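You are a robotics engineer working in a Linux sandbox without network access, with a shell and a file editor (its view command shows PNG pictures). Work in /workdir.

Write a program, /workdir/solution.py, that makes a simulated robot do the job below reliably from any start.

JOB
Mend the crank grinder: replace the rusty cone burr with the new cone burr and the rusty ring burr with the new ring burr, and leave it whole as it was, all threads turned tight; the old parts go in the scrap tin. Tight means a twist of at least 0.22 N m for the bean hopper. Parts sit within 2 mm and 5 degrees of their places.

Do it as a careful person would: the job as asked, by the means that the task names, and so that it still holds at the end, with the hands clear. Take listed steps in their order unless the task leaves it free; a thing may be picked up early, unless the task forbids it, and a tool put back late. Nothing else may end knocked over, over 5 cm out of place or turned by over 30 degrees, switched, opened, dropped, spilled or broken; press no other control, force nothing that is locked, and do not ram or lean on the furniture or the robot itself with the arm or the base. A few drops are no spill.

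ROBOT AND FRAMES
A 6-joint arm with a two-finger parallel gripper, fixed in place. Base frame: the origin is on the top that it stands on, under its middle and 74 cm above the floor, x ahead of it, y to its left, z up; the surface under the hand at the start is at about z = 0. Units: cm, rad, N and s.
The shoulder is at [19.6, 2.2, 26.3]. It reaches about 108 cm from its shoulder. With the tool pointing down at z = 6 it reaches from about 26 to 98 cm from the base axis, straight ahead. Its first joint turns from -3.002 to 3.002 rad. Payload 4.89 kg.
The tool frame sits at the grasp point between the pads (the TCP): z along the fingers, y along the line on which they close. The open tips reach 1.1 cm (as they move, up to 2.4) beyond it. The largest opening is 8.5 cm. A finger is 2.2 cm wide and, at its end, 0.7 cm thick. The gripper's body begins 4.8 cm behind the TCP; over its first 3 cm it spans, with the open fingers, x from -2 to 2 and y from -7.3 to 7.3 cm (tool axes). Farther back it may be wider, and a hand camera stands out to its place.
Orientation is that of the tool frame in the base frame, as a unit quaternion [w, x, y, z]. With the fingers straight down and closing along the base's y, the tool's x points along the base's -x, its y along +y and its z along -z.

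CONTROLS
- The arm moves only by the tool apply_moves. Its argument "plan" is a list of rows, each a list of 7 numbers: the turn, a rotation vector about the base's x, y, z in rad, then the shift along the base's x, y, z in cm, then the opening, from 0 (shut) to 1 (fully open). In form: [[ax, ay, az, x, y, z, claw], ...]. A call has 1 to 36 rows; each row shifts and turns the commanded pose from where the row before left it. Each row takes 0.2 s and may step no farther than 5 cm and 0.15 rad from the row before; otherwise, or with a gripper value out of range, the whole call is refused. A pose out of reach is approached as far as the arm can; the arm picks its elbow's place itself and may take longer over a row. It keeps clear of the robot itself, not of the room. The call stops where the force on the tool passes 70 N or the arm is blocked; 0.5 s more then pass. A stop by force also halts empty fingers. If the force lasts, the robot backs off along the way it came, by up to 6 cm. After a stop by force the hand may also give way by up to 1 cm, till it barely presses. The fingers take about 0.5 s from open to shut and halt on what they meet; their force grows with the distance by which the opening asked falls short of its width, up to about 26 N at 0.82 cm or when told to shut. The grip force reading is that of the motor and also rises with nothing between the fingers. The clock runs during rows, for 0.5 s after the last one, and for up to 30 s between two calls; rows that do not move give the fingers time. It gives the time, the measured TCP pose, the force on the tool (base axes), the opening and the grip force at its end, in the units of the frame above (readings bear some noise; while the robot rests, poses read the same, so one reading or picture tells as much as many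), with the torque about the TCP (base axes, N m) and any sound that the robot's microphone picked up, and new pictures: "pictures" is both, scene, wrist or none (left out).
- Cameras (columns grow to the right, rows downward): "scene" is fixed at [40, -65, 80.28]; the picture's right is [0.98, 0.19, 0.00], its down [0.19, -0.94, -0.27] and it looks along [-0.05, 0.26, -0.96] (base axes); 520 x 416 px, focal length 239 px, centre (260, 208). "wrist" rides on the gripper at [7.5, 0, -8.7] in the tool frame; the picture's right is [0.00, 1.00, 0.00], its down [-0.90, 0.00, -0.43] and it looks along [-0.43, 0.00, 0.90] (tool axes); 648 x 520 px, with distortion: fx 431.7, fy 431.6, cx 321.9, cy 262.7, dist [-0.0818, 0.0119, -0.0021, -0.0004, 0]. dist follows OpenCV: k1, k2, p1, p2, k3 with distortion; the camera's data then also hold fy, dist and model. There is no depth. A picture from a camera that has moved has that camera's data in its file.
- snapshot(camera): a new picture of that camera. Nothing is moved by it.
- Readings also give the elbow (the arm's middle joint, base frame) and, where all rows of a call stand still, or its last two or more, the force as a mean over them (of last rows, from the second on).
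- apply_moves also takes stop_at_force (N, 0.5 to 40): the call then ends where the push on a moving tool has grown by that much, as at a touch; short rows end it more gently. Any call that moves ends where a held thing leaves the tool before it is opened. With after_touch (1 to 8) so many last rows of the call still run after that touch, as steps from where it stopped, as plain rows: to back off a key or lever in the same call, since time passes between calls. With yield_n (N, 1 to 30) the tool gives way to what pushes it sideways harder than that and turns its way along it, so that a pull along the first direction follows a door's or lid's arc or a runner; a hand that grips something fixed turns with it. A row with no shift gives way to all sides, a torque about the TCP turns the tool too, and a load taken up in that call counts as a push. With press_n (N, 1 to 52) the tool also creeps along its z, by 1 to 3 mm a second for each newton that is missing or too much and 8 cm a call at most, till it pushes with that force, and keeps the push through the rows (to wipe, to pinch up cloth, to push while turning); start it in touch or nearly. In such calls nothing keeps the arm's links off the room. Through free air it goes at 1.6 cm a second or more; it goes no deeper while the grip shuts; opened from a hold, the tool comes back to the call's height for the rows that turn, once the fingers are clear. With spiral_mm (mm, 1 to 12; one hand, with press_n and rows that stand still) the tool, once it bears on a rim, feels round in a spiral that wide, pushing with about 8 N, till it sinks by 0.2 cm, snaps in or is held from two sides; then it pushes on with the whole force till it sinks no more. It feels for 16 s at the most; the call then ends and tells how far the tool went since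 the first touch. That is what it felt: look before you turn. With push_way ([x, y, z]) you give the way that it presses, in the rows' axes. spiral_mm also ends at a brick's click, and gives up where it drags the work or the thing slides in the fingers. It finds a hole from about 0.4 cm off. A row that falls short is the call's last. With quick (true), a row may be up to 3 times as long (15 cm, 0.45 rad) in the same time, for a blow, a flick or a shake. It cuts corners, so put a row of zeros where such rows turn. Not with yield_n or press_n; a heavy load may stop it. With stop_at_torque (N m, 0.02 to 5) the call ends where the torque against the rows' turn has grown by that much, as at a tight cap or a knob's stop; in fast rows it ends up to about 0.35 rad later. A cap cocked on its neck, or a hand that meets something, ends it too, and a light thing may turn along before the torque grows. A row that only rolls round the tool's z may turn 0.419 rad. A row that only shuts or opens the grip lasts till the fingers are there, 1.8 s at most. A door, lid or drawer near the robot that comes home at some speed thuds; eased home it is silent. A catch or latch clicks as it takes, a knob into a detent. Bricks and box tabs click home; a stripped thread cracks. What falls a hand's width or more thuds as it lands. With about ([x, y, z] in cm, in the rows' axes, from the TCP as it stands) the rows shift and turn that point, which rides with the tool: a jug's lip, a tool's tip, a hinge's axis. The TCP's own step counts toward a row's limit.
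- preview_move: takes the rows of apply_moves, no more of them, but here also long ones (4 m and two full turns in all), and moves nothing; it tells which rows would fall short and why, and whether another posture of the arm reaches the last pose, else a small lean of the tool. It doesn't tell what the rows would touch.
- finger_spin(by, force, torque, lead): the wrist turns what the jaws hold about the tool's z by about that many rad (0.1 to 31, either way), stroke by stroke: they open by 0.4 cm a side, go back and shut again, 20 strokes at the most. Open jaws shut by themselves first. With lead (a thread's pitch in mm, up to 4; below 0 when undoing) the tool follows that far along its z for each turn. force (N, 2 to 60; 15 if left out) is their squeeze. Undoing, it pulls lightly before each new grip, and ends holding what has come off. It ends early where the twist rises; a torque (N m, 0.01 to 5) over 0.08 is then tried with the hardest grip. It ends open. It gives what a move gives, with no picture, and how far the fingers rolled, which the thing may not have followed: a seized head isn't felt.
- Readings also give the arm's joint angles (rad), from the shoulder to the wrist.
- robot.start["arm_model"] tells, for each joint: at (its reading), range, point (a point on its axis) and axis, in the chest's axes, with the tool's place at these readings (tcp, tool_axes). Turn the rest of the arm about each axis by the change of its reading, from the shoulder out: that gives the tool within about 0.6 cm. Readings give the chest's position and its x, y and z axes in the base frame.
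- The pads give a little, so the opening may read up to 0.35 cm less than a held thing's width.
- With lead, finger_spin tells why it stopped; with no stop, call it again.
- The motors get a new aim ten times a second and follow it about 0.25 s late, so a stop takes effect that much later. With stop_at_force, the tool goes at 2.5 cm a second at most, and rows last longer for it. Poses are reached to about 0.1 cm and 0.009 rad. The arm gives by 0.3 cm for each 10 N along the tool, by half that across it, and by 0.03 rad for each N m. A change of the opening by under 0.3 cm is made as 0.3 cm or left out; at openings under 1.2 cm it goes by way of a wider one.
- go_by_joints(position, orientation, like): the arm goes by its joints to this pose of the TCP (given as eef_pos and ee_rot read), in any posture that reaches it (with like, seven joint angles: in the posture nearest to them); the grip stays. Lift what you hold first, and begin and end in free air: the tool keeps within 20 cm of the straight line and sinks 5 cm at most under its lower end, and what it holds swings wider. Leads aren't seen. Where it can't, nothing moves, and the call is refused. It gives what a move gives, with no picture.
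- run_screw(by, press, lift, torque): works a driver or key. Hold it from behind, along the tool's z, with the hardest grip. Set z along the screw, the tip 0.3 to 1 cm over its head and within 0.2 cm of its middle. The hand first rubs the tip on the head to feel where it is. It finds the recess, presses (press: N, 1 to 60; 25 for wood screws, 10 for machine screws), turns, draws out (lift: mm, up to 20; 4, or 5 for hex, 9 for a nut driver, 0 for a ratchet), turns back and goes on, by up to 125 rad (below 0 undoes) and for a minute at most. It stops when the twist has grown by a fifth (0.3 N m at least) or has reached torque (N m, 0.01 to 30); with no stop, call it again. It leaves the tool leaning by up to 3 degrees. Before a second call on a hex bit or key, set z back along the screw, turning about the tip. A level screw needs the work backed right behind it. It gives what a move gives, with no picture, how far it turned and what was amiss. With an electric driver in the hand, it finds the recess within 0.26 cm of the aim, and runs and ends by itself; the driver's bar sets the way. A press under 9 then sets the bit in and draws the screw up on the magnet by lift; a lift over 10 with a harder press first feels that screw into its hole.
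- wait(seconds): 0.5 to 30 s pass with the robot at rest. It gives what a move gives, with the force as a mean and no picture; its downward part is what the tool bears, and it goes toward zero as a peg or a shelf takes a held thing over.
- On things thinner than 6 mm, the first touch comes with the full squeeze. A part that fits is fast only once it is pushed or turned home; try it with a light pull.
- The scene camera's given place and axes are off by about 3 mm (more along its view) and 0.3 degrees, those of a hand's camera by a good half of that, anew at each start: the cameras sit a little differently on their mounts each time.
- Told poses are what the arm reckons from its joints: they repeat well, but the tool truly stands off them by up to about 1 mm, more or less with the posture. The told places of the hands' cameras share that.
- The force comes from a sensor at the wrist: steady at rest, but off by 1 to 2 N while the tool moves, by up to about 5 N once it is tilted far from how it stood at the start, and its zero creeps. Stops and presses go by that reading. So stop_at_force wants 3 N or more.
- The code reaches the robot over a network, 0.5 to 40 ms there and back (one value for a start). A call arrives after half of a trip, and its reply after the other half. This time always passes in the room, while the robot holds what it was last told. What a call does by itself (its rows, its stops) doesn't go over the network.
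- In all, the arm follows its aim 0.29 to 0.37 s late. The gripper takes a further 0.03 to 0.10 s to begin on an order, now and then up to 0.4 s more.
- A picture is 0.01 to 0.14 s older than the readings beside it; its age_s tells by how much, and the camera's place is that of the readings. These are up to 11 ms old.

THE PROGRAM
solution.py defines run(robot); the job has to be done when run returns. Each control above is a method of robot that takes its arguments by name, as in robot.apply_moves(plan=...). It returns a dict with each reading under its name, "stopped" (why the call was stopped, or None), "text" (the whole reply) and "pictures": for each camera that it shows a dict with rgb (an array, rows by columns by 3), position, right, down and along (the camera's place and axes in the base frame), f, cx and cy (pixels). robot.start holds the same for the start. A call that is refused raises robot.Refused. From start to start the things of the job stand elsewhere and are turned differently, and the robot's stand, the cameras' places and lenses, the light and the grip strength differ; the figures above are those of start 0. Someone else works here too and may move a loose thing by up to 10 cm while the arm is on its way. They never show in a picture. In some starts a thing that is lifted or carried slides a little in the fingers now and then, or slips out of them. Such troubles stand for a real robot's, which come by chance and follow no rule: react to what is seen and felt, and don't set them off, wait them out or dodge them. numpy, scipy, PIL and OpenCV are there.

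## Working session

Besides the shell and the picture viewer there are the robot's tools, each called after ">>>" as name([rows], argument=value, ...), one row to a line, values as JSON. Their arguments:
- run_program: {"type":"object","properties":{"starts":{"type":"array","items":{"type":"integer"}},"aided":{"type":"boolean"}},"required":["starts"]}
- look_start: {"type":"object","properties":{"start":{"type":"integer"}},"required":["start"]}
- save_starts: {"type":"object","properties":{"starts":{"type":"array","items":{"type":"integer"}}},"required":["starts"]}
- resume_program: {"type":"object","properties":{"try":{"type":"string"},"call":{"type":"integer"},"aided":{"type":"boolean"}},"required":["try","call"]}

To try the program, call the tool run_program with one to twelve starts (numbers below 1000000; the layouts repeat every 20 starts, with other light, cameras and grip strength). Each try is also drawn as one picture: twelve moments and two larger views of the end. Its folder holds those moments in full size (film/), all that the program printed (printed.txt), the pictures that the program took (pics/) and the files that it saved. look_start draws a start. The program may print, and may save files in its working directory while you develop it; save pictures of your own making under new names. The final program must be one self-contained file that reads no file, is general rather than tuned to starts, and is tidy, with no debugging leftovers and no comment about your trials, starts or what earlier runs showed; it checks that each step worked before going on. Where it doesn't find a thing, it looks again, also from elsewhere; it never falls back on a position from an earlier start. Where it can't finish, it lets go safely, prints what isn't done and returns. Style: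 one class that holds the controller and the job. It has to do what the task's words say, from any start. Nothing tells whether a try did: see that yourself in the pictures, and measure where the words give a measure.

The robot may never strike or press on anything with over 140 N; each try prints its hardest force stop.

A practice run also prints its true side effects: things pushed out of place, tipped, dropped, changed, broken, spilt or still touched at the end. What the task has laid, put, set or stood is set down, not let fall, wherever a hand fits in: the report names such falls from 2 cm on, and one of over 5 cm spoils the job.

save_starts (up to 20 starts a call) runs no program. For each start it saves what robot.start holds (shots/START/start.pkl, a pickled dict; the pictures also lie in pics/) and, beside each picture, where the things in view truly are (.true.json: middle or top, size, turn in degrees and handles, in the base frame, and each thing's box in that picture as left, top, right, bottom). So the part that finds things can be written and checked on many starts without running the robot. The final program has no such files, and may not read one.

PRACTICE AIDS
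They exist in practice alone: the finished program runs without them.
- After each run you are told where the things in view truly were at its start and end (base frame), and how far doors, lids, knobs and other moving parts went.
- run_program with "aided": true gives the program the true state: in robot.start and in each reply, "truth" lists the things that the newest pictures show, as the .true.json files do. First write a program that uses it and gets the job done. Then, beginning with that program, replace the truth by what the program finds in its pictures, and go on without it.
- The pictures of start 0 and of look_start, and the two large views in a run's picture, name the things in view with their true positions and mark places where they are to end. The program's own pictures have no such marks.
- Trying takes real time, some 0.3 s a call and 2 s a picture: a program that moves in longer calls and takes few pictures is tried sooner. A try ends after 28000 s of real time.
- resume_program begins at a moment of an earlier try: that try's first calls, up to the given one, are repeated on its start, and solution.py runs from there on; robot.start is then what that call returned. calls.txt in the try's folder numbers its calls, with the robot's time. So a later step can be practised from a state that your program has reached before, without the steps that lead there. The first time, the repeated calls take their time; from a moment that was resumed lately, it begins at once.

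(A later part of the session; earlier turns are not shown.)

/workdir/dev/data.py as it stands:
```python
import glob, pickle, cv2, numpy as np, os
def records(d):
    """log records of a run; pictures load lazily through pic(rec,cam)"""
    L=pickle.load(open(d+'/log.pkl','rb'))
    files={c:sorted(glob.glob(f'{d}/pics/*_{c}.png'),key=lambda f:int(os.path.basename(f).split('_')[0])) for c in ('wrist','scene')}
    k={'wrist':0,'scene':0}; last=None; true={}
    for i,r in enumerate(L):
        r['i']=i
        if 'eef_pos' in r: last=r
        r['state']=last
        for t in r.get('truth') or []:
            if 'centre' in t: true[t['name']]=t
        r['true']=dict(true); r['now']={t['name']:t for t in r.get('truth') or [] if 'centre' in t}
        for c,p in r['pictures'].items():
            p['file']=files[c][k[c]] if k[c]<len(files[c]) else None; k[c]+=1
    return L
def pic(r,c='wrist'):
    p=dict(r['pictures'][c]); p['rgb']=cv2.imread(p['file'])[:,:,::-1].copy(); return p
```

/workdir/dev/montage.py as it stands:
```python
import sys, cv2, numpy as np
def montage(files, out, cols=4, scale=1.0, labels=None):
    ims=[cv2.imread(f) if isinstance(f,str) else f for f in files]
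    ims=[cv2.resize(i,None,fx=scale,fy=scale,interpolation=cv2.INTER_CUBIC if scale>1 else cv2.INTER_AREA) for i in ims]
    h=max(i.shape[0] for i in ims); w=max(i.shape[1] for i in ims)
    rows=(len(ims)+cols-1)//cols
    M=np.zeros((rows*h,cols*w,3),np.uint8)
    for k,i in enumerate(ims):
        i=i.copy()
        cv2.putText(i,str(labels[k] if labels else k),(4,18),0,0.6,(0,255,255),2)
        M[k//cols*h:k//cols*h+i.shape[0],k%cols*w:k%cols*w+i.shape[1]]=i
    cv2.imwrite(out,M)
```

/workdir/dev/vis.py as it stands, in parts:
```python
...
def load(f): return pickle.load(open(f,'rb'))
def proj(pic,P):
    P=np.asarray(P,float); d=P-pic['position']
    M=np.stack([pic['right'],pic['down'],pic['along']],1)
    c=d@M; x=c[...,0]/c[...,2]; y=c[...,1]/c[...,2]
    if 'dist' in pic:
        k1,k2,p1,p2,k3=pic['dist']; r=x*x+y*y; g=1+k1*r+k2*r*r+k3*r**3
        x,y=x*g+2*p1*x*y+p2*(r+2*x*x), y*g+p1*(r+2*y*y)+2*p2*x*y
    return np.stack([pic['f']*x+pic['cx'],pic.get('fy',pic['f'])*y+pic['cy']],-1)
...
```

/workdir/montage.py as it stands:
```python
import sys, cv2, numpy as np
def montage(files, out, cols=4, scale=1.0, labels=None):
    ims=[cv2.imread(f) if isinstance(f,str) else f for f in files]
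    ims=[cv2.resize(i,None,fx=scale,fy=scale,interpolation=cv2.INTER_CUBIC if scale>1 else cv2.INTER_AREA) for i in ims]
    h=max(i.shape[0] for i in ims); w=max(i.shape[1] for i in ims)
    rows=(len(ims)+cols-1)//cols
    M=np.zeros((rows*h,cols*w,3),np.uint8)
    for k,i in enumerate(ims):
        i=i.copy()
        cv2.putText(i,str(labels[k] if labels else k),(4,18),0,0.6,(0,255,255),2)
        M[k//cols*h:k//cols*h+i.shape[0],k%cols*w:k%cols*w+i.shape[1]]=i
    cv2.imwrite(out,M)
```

View /workdir/view/a.png

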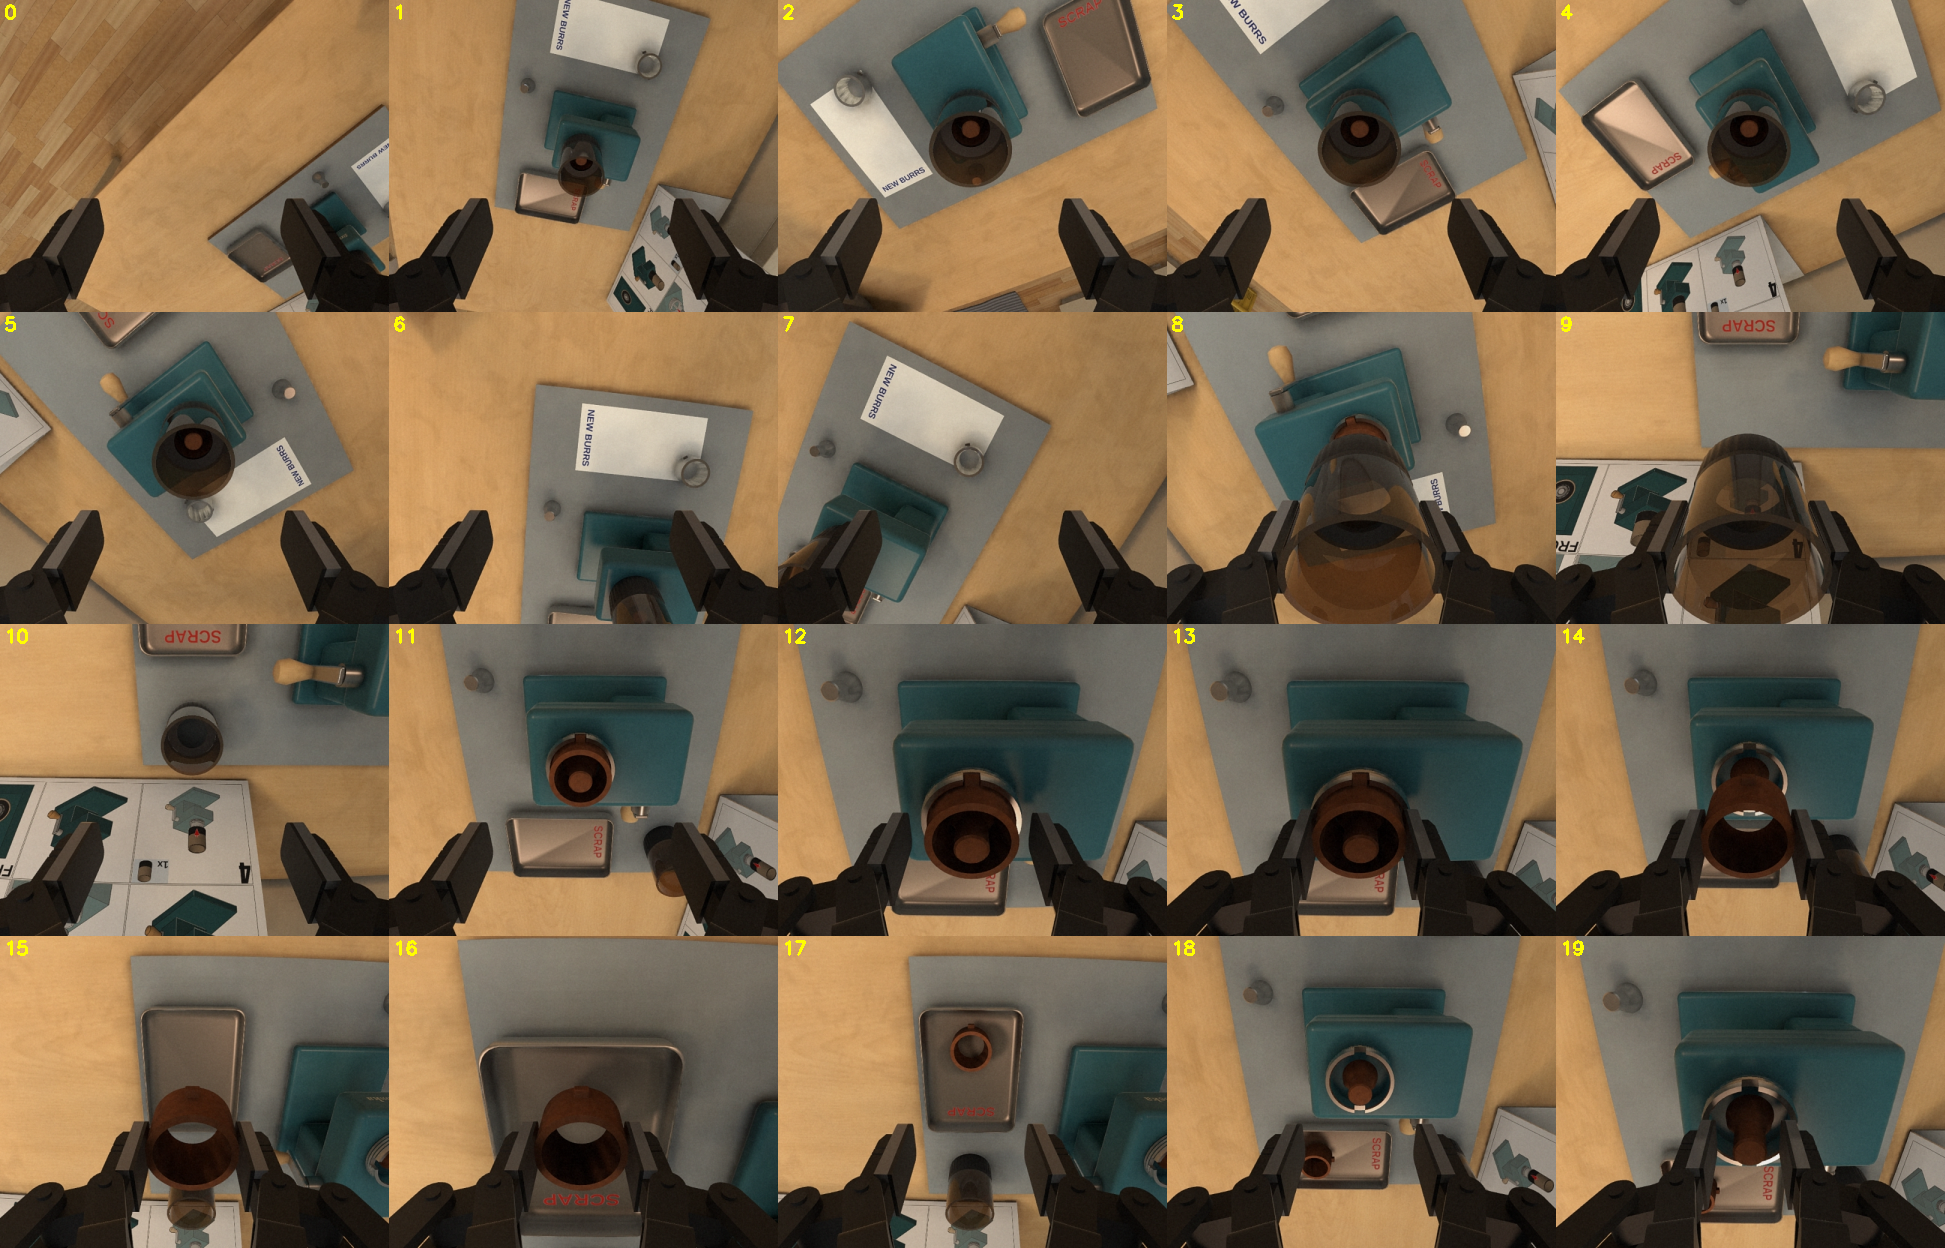

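View /workdir/view/b.png

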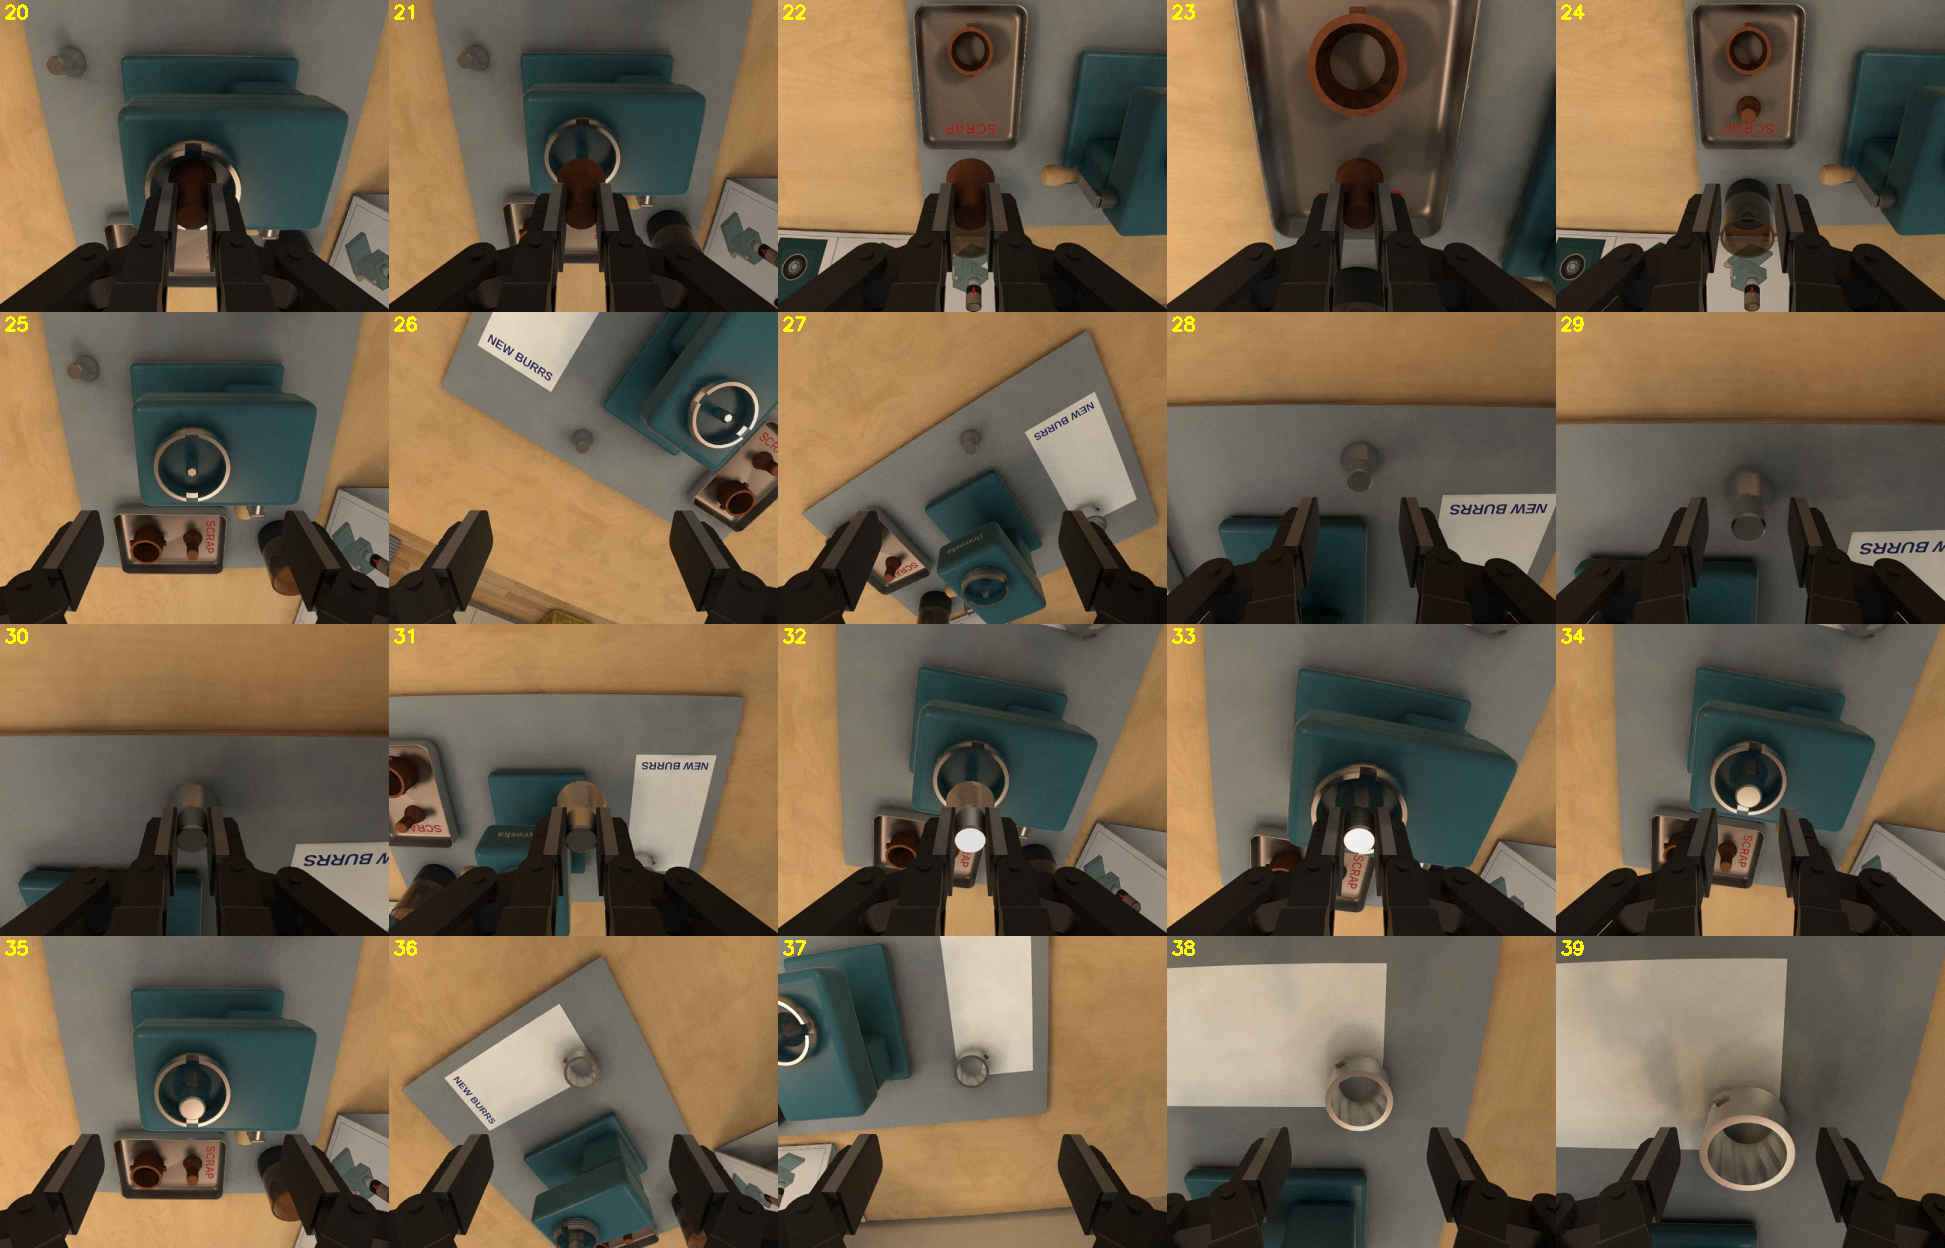

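View /workdir/view/c.png

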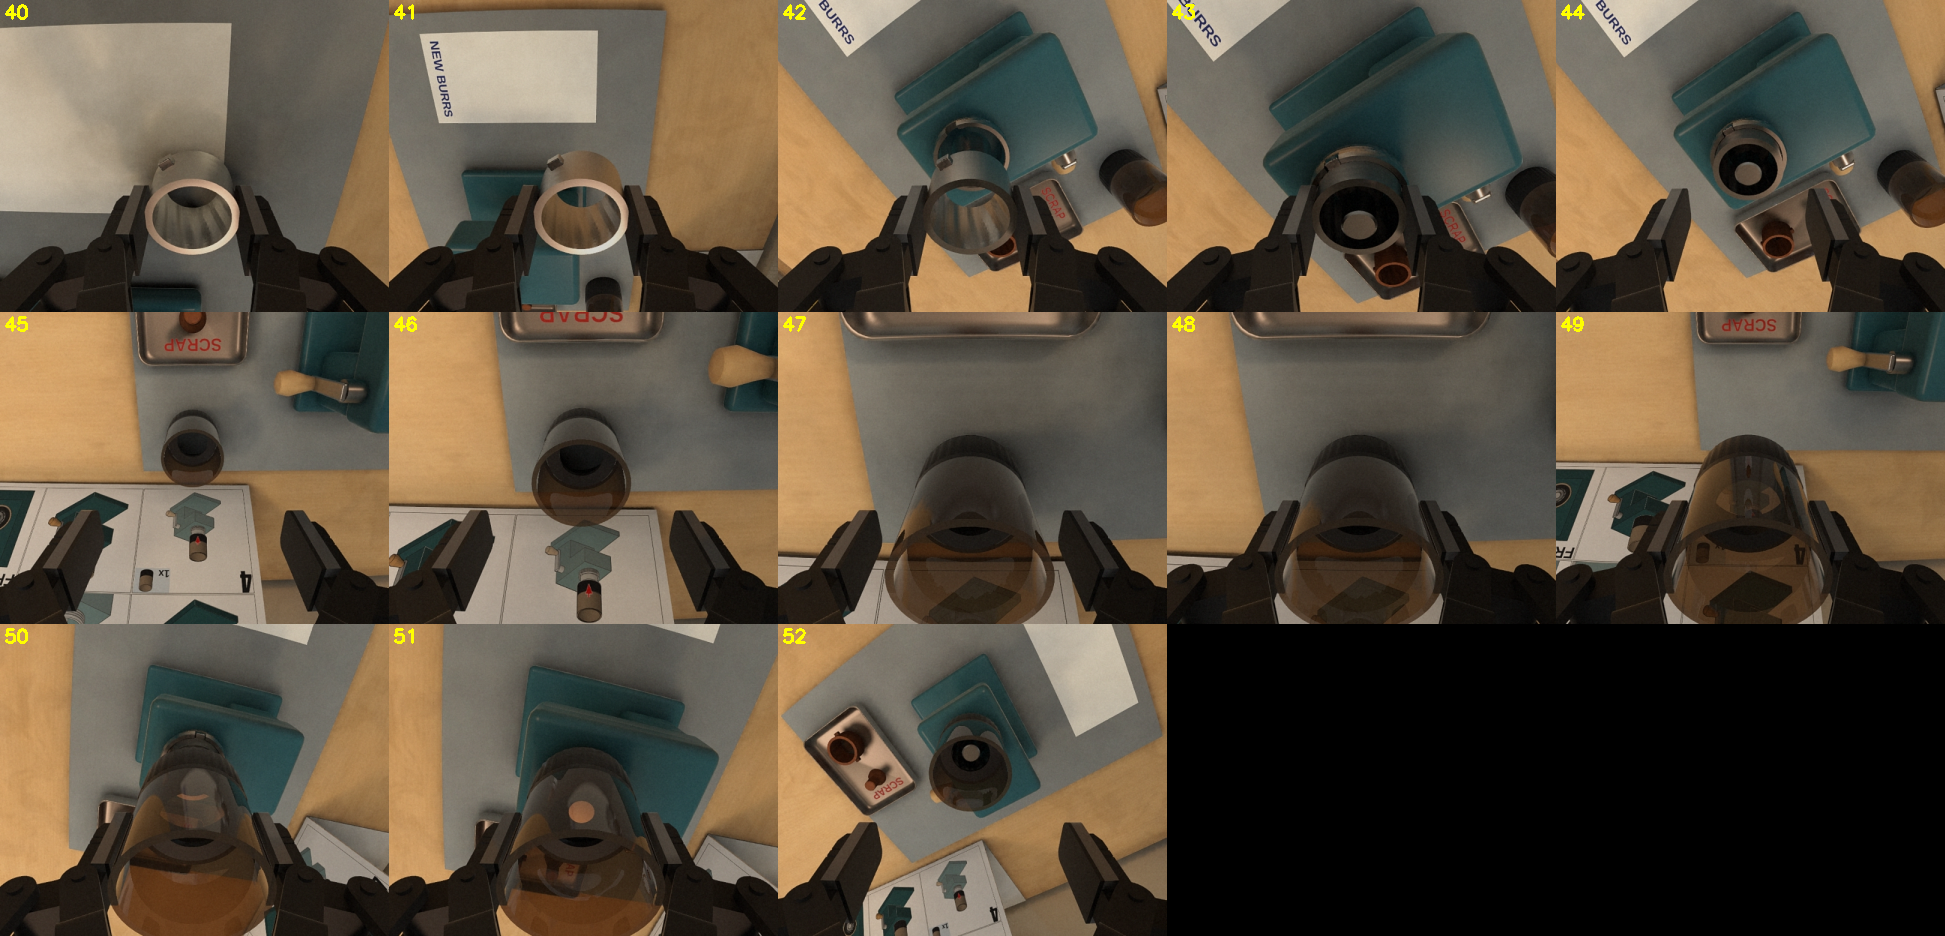

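```bash
cd /workdir; cat > /tmp/a.py <<'E'
from data import *; from montage import *
L=records('runs/012_start4')
R=[r for r in L if 'wrist' in r['pictures']]
def c(k,x,y,h=110,g=1.5):
    im=cv2.imread(R[k]['pictures']['wrist']['file'])[y-h:y+h,x-h:x+h].astype(float)
    return cv2.resize(np.clip(255*(im/255)**0.7*g/1.3,0,255).astype(np.uint8),(480,480),interpolation=cv2.INTER_CUBIC)
montage([c(28,320,255,60),c(29,320,320,80),c(31,320,320,80),c(32,320,300,110),c(38,320,260,90),c(41,320,330,110),c(25,320,260,80),c(11,320,245,80),c(46,320,260,120),c(2,320,230,100),c(23,320,120,110),c(27,345,455,60)],'view/a.png',4)
E
./py /tmp/a.py
```

```text
(no output)
```

View /workdir/view/a.png

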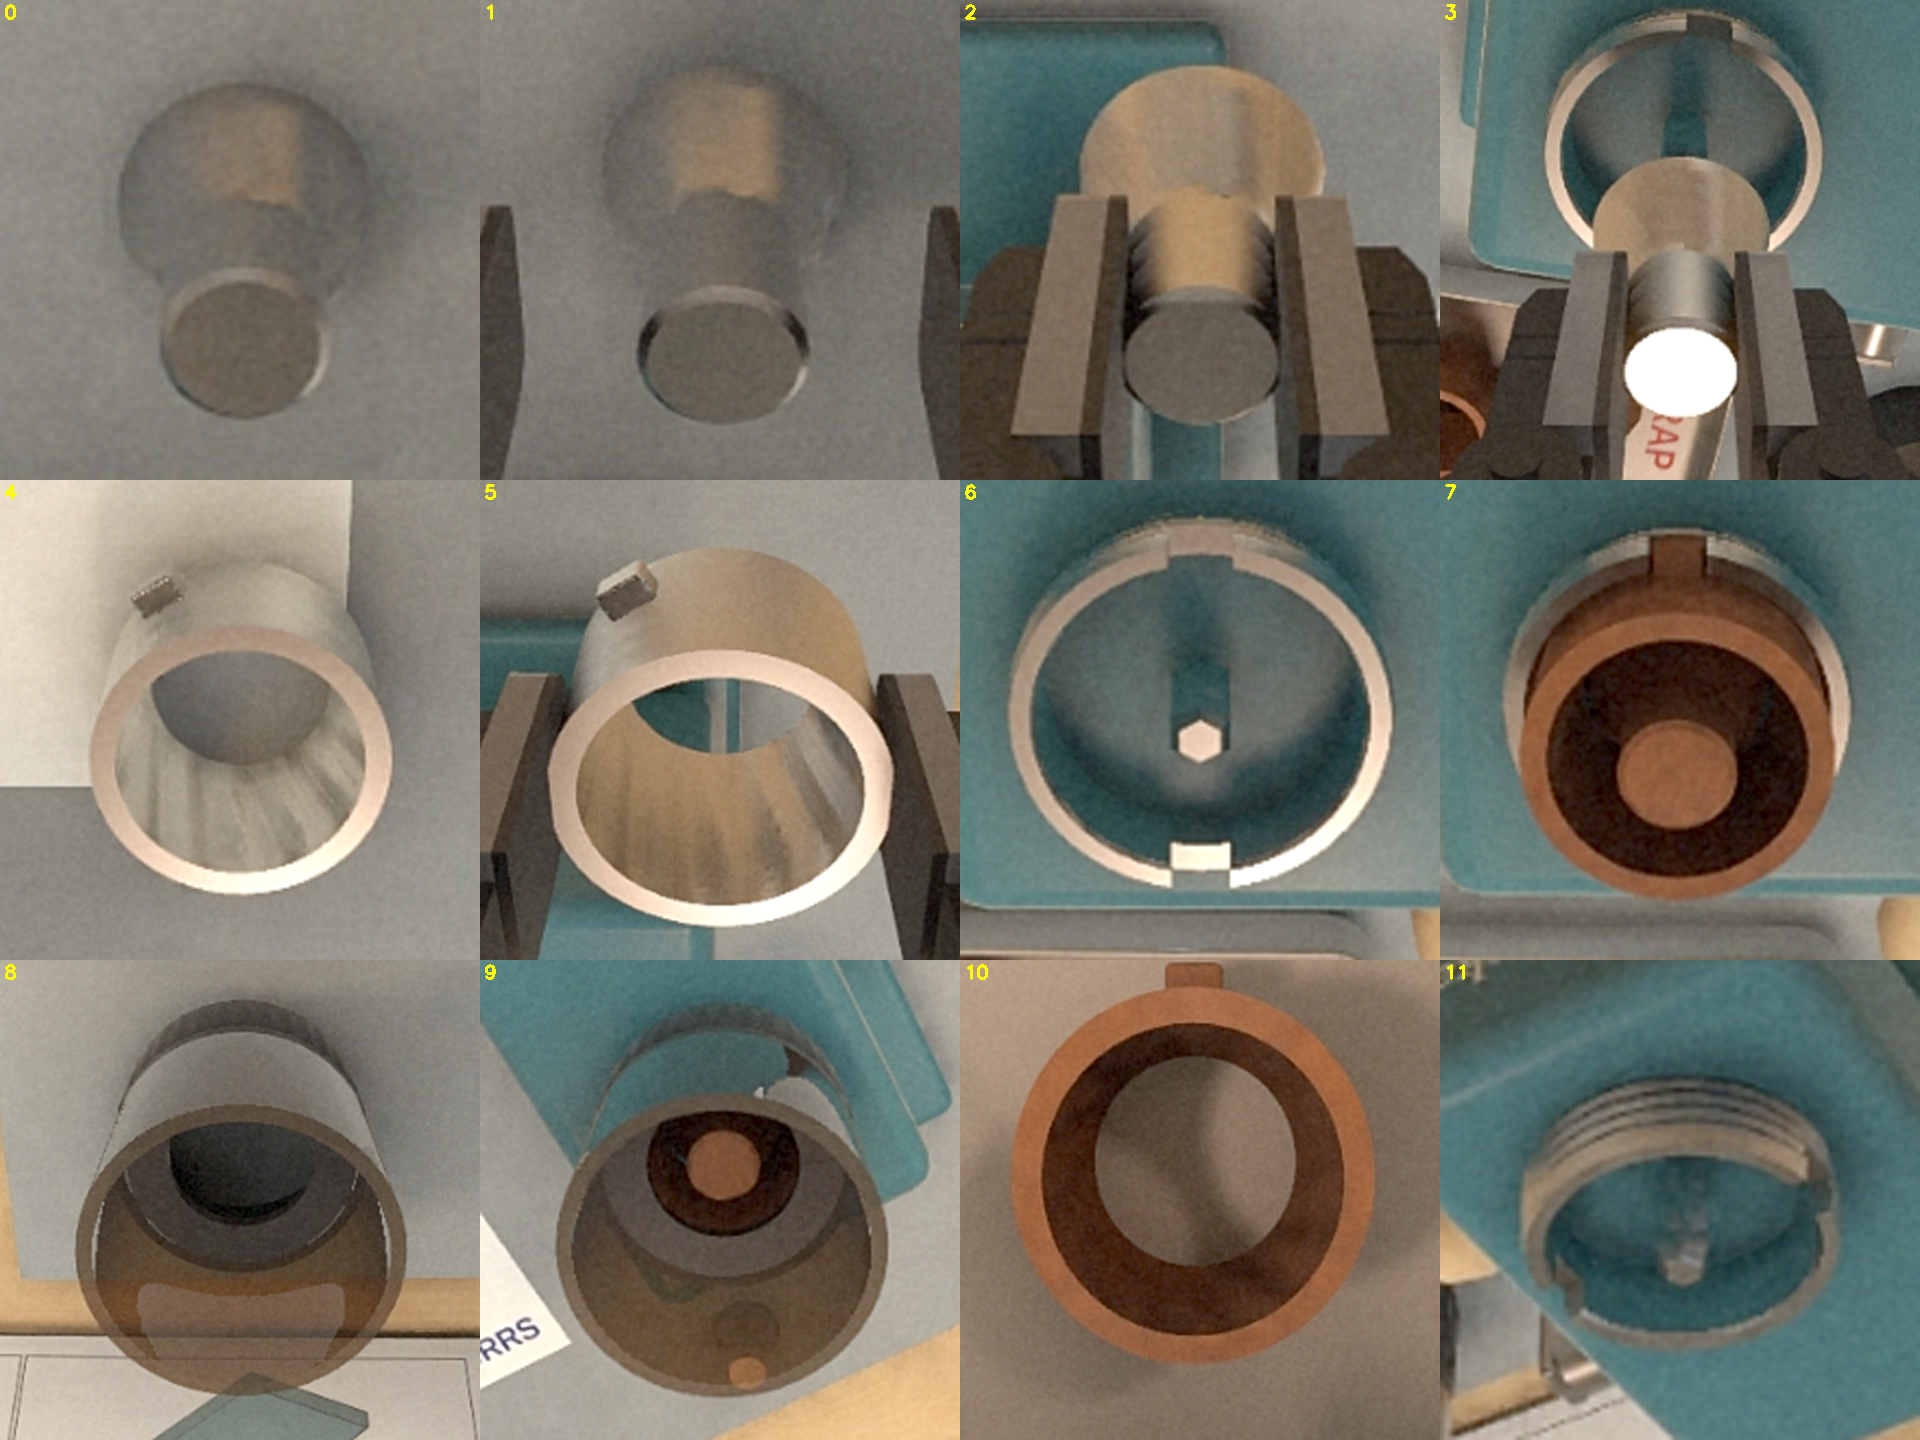

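```bash
cd /workdir; cat > src/a_geometry.py <<'E'
"""Replaces the rusty cone burr and ring burr of a crank grinder with the new ones.

Things are found by matching the edges of simple shapes against the camera pictures.
Lengths are in cm, angles in rad, forces in N.
"""
from types import SimpleNamespace

import cv2
import numpy as np
from scipy.spatial.transform import Rotation

UP = np.array([0.0, 0.0, 1.0])
DOWN = np.diag([-1.0, 1.0, -1.0])


def box(x, y, z, fillet=0.0, drawn=True):
    """A box between the given limits; one that is not drawn only hides and obstructs."""
    low, high = np.array([x, y, z], float).T
    return SimpleNamespace(is_box=True, middle=(low + high) / 2, half=(high - low) / 2,
                           fillet=fillet, drawn=drawn)


def lathe(outer, bore, rims):
    """A solid of revolution about z: its outer and inner profile and its sharp rims, as (z, radius)."""
    outer = np.array(outer, float)
    low, high, radius = outer[0, 0], outer[-1, 0], outer[:, 1].max()
    return SimpleNamespace(is_box=False, middle=UP * (low + high) / 2,
                           half=np.array([radius, radius, (high - low) / 2]),
                           outer=outer, bore=np.array(bore, float), rims=rims, drawn=True)


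# The grinder's frame lies on the table under the burr axis: x toward the crank, y toward the back.
BOARD_TOP, TIN_FLOOR, PLATE_TOP, SEAT, NECK_TOP = 1.1, 1.5, 2.6, 13.6, 14.9
BOARD = [box((-24, 24), (-15.5, 17.5), (0, BOARD_TOP))]
LABEL = [box((-22, -12), (-8.5, 10.5), (BOARD_TOP, BOARD_TOP + 0.02))]
LEAFLET = [box((10, 56), (19 + 3 * k, 39 - 3 * k), (0, 9 * k + 9), drawn=False) for k in range(3)]
NECK = lathe([(SEAT, 2.55), (NECK_TOP, 2.55)], [(SEAT, 2.25), (NECK_TOP, 2.25)],
             [(NECK_TOP, 2.55), (NECK_TOP, 2.25)])
GRINDER = [box((-6, 6), (-6.5, 9.5), (BOARD_TOP, PLATE_TOP), 0.4),
           box((-4, 4), (-4, 8.5), (8.6, SEAT), 0.6),
           box((-3, 3), (3.5, 8.5), (PLATE_TOP, 8.6), drawn=False),
           box((4, 9.5), (4.5, 7.1), (5.5, 12), drawn=False), NECK]
TIN = [box(x, y, (0, 2.2), 0.1) for x, y in (((-5.5, -5.2), (-7.5, 7.5)), ((5.2, 5.5), (-7.5, 7.5)),
                                             ((-5.5, 5.5), (-7.5, -7.2)), ((-5.5, 5.5), (7.2, 7.5)))]

# A part's frame lies in the middle of its underside.
HOPPER = lathe([(0, 2.95), (8, 2.95)], [(0, 2.6), (2.8, 2.6), (2.81, 1.8), (3.2, 1.8), (3.21, 2.7), (8, 2.7)],
               [(0, 2.95), (8, 2.95), (8, 2.7), (3.2, 1.8)])
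RING = lathe([(0, 2.15), (3, 2.15)], [(0, 1.5), (3, 1.8)], [(0, 2.15), (0, 1.5), (3, 2.15), (3, 1.8)])
CONE = lathe([(0, 1.4), (1.8, 0.8), (3.3, 0.8), (3.4, 0.7)], [(0, -1), (3.4, -1)],
             [(0, 1.4), (3.4, 0.7)])


def unit(v):
    return v / np.maximum(np.linalg.norm(v, axis=-1, keepdims=True), 1e-9)


def wrap(angle):
    return (angle + np.pi) % (2 * np.pi) - np.pi


def rot(vector):
    return Rotation.from_rotvec(vector).as_matrix()


def rotvec(matrix):
    return Rotation.from_matrix(matrix).as_rotvec()


def swing(a, b):
    """The smallest turn, as a rotation vector, that takes direction a to direction b."""
    normal = np.cross(a, b)
    if np.linalg.norm(normal) < 1e-6:
        normal = np.cross(a, [0.6, 0.8, 0.0]) * 1e-6
    return unit(normal) * np.arctan2(np.linalg.norm(normal), np.dot(a, b))


def grid(*axes):
    return np.stack(np.meshgrid(*axes, indexing="ij"), -1).reshape(-1, len(axes))


def thing(name, shapes, place=(0, 0, 0), axes=np.eye(3), **more):
    return SimpleNamespace(name=name, shapes=shapes, place=np.array(place, float), axes=axes, **more)


def to_local(body, points):
    return (points - body.place) @ body.axes


def to_world(body, points):
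    return body.place + np.asarray(points, float) @ body.axes.T


def box_edges(shape, eye):
    """Points and tangents along the edges that bound a box as seen from eye."""
    offset, core = eye - shape.middle, shape.half - shape.fillet
    for k, i, j in ((0, 1, 2), (1, 2, 0), (2, 0, 1)):
        if core[k] < 1.5:
            continue
        tangent = np.eye(3)[k]
        steps = np.linspace(-1, 1, int(min(4 + 2 * core[k], 20))) * (core[k] - 1.0)
        for si, sj in ((-1, -1), (-1, 1), (1, -1), (1, 1)):
            if (si * offset[i] > shape.half[i]) != (sj * offset[j] > shape.half[j]):
                side = si * np.eye(3)[i] + sj * np.eye(3)[j]
                normal = unit(np.cross(tangent, offset - side * core))
                start = shape.middle + side * core + shape.fillet * normal * np.sign(normal @ side)
                yield start + steps[:, None] * tangent, np.tile(tangent, (len(steps), 1))


def lathe_edges(shape, eye):
    """Points and tangents along the rims and the flanks of a solid of revolution."""
    for z, radius in shape.rims:
        a = np.linspace(0, 2 * np.pi, int(16 + 10 * radius), endpoint=False)
        yield (np.stack([radius * np.cos(a), radius * np.sin(a), z + 0 * a], 1),
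               np.stack([-np.sin(a), np.cos(a), 0 * a], 1))
    for (z0, r0), (z1, r1) in zip(shape.outer, shape.outer[1:]):
        if z1 - z0 < 1.4:
            continue
        slope = (r1 - r0) / (z1 - z0)
        grazing = (r0 + slope * (eye[2] - z0)) / max(np.hypot(eye[0], eye[1]), 1e-6)
        if abs(grazing) < 0.9:
            count = int(2 + 2 * (z1 - z0) * np.hypot(eye[0], eye[1]) / np.linalg.norm(eye - shape.middle))
            steps = np.linspace(0.15, 0.85, count) * (z1 - z0)
            for a in np.arctan2(eye[1], eye[0]) + np.arccos(grazing) * np.array([-1, 1]):
                outward = np.array([np.cos(a), np.sin(a), 0.0])
                tangent = slope * outward + UP
                yield r0 * outward + z0 * UP + steps[:, None] * tangent, np.tile(unit(tangent), (count, 1))


def hides(shape, points, eye):
    """Which of the points the shape hides from eye."""
    rays = unit(eye - points)
    if shape.is_box:
        half = np.maximum(shape.half - 0.3 * shape.fillet - 0.04, 0)
        ends = (shape.middle + np.array([-half, half])[:, None] - points) / np.where(rays == 0, 1e-9, rays)
        return np.maximum(ends.min(0).max(1), 0.1) < ends.max(0).min(1)
    size = np.linalg.norm(shape.half)
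    steps = ((shape.middle - points) * rays).sum(1)[:, None] + np.linspace(-size, size, 48)
    spots = points[:, None] + steps[..., None] * rays[:, None]
    radius, z = np.hypot(spots[..., 0], spots[..., 1]), spots[..., 2]
    within = (steps > 0.03) & (abs(z - shape.middle[2]) < shape.half[2] - 0.03)
    under_skin = within & (radius < np.interp(z, *shape.outer.T) - 0.03)
    past_bore = within & (radius > np.interp(z, *shape.bore.T) + 0.03)
    return under_skin.any(1) & past_bore.any(1)


def hidden(bodies, points, eye):
    covered = np.zeros(len(points), bool)
    for body in bodies:
        for shape in body.shapes:
            covered |= hides(shape, to_local(body, points), to_local(body, eye))
    return covered


def outline(body, eye, others=()):
    """The points and tangents of the body's edges that can be seen from eye."""
    pieces = [piece for shape in body.shapes if shape.drawn
              for piece in (box_edges if shape.is_box else lathe_edges)(shape, to_local(body, eye))]
    points, tangents = (np.concatenate(column) for column in zip(*pieces))
    points = to_world(body, points)
    seen = ~hidden([body, *others], points, eye)
    return points[seen], tangents[seen] @ body.axes.T


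def distance(body, points):
    """How far the points lie outside the body; hollow parts count as filled."""
    local, gaps = to_local(body, points), []
    for shape in body.shapes:
        beyond = abs(local - shape.middle) - shape.half
        if not shape.is_box:
            radius = np.interp(local[..., 2], *shape.outer.T)
            beyond = np.stack([np.hypot(local[..., 0], local[..., 1]) - radius, beyond[..., 2]], -1)
        gaps.append(np.linalg.norm(np.maximum(beyond, 0), axis=-1) + np.minimum(beyond.max(-1), 0))
    return np.min(gaps, 0)


def finger_tip(opening):
    return 2.4 - 1.3 * (max(opening - 1.2, 0) / 7.3) ** 2


def finger_boxes(opening):
    """The pads and links of both fingers, in the tool frame."""
    tip, inner = finger_tip(opening), opening / 2
    limits = [(1.1, inner, inner + 0.75, tip - 3.75, tip),
              (1.1, inner + 0.7, inner + 1.5, tip - 3.75, tip - 1.6),
              (2.0, inner + 0.3, inner + 3.1, -5, tip - 3.4),
              (2.0, 0, max(inner + 3.1, 6.3), -8, -4.5)]
    return [box((-x, x), sorted((side * y0, side * y1)), (z0, z1))
            for x, y0, y1, z0, z1 in limits for side in (-1, 1)]


def corners(shape):
    return shape.middle + shape.half * grid((-1, 1), (-1, 1), (-1, 1))
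E
cat > /tmp/a.py <<'E'
import sys; sys.path.insert(0,'src')
from a_geometry import *
from vis import load, proj
from montage import montage
ims=[]
for w in ('8.5','7','5.9','4.3','3','1.6'):
    d=load(f'runs/010_start13/w{w}.pkl'); pic=d['pic']
    im=(255*(pic['rgb'][:,:,::-1]/255.)**0.5).astype(np.uint8).copy()
    for b in finger_boxes(d['width']):
        uv=proj({k:v for k,v in pic.items() if k!='dist'},d['p']+corners(b)@d['R'].T)
        im=im if ims is None else im
        cv2.polylines(im,[cv2.convexHull(np.int32(np.round(uv)))],True,(0,255,0),1)
    K=np.array([[pic['f'],0,pic['cx']],[0,pic['fy'],pic['cy']],[0,0,1]])
    im=cv2.undistort((255*(pic['rgb'][:,:,::-1]/255.)**0.5).astype(np.uint8),K,pic['dist'])
    for b in finger_boxes(d['width']):
        uv=proj({k:v for k,v in pic.items() if k!='dist'},d['p']+corners(b)@d['R'].T)
        cv2.polylines(im,[cv2.convexHull(np.int32(np.round(uv)))],True,(0,255,0),1)
    ims.append(im[260:])
montage(ims,'view/a.png',2,1.4)
E
./py /tmp/a.py
```

```text
(no output)
```

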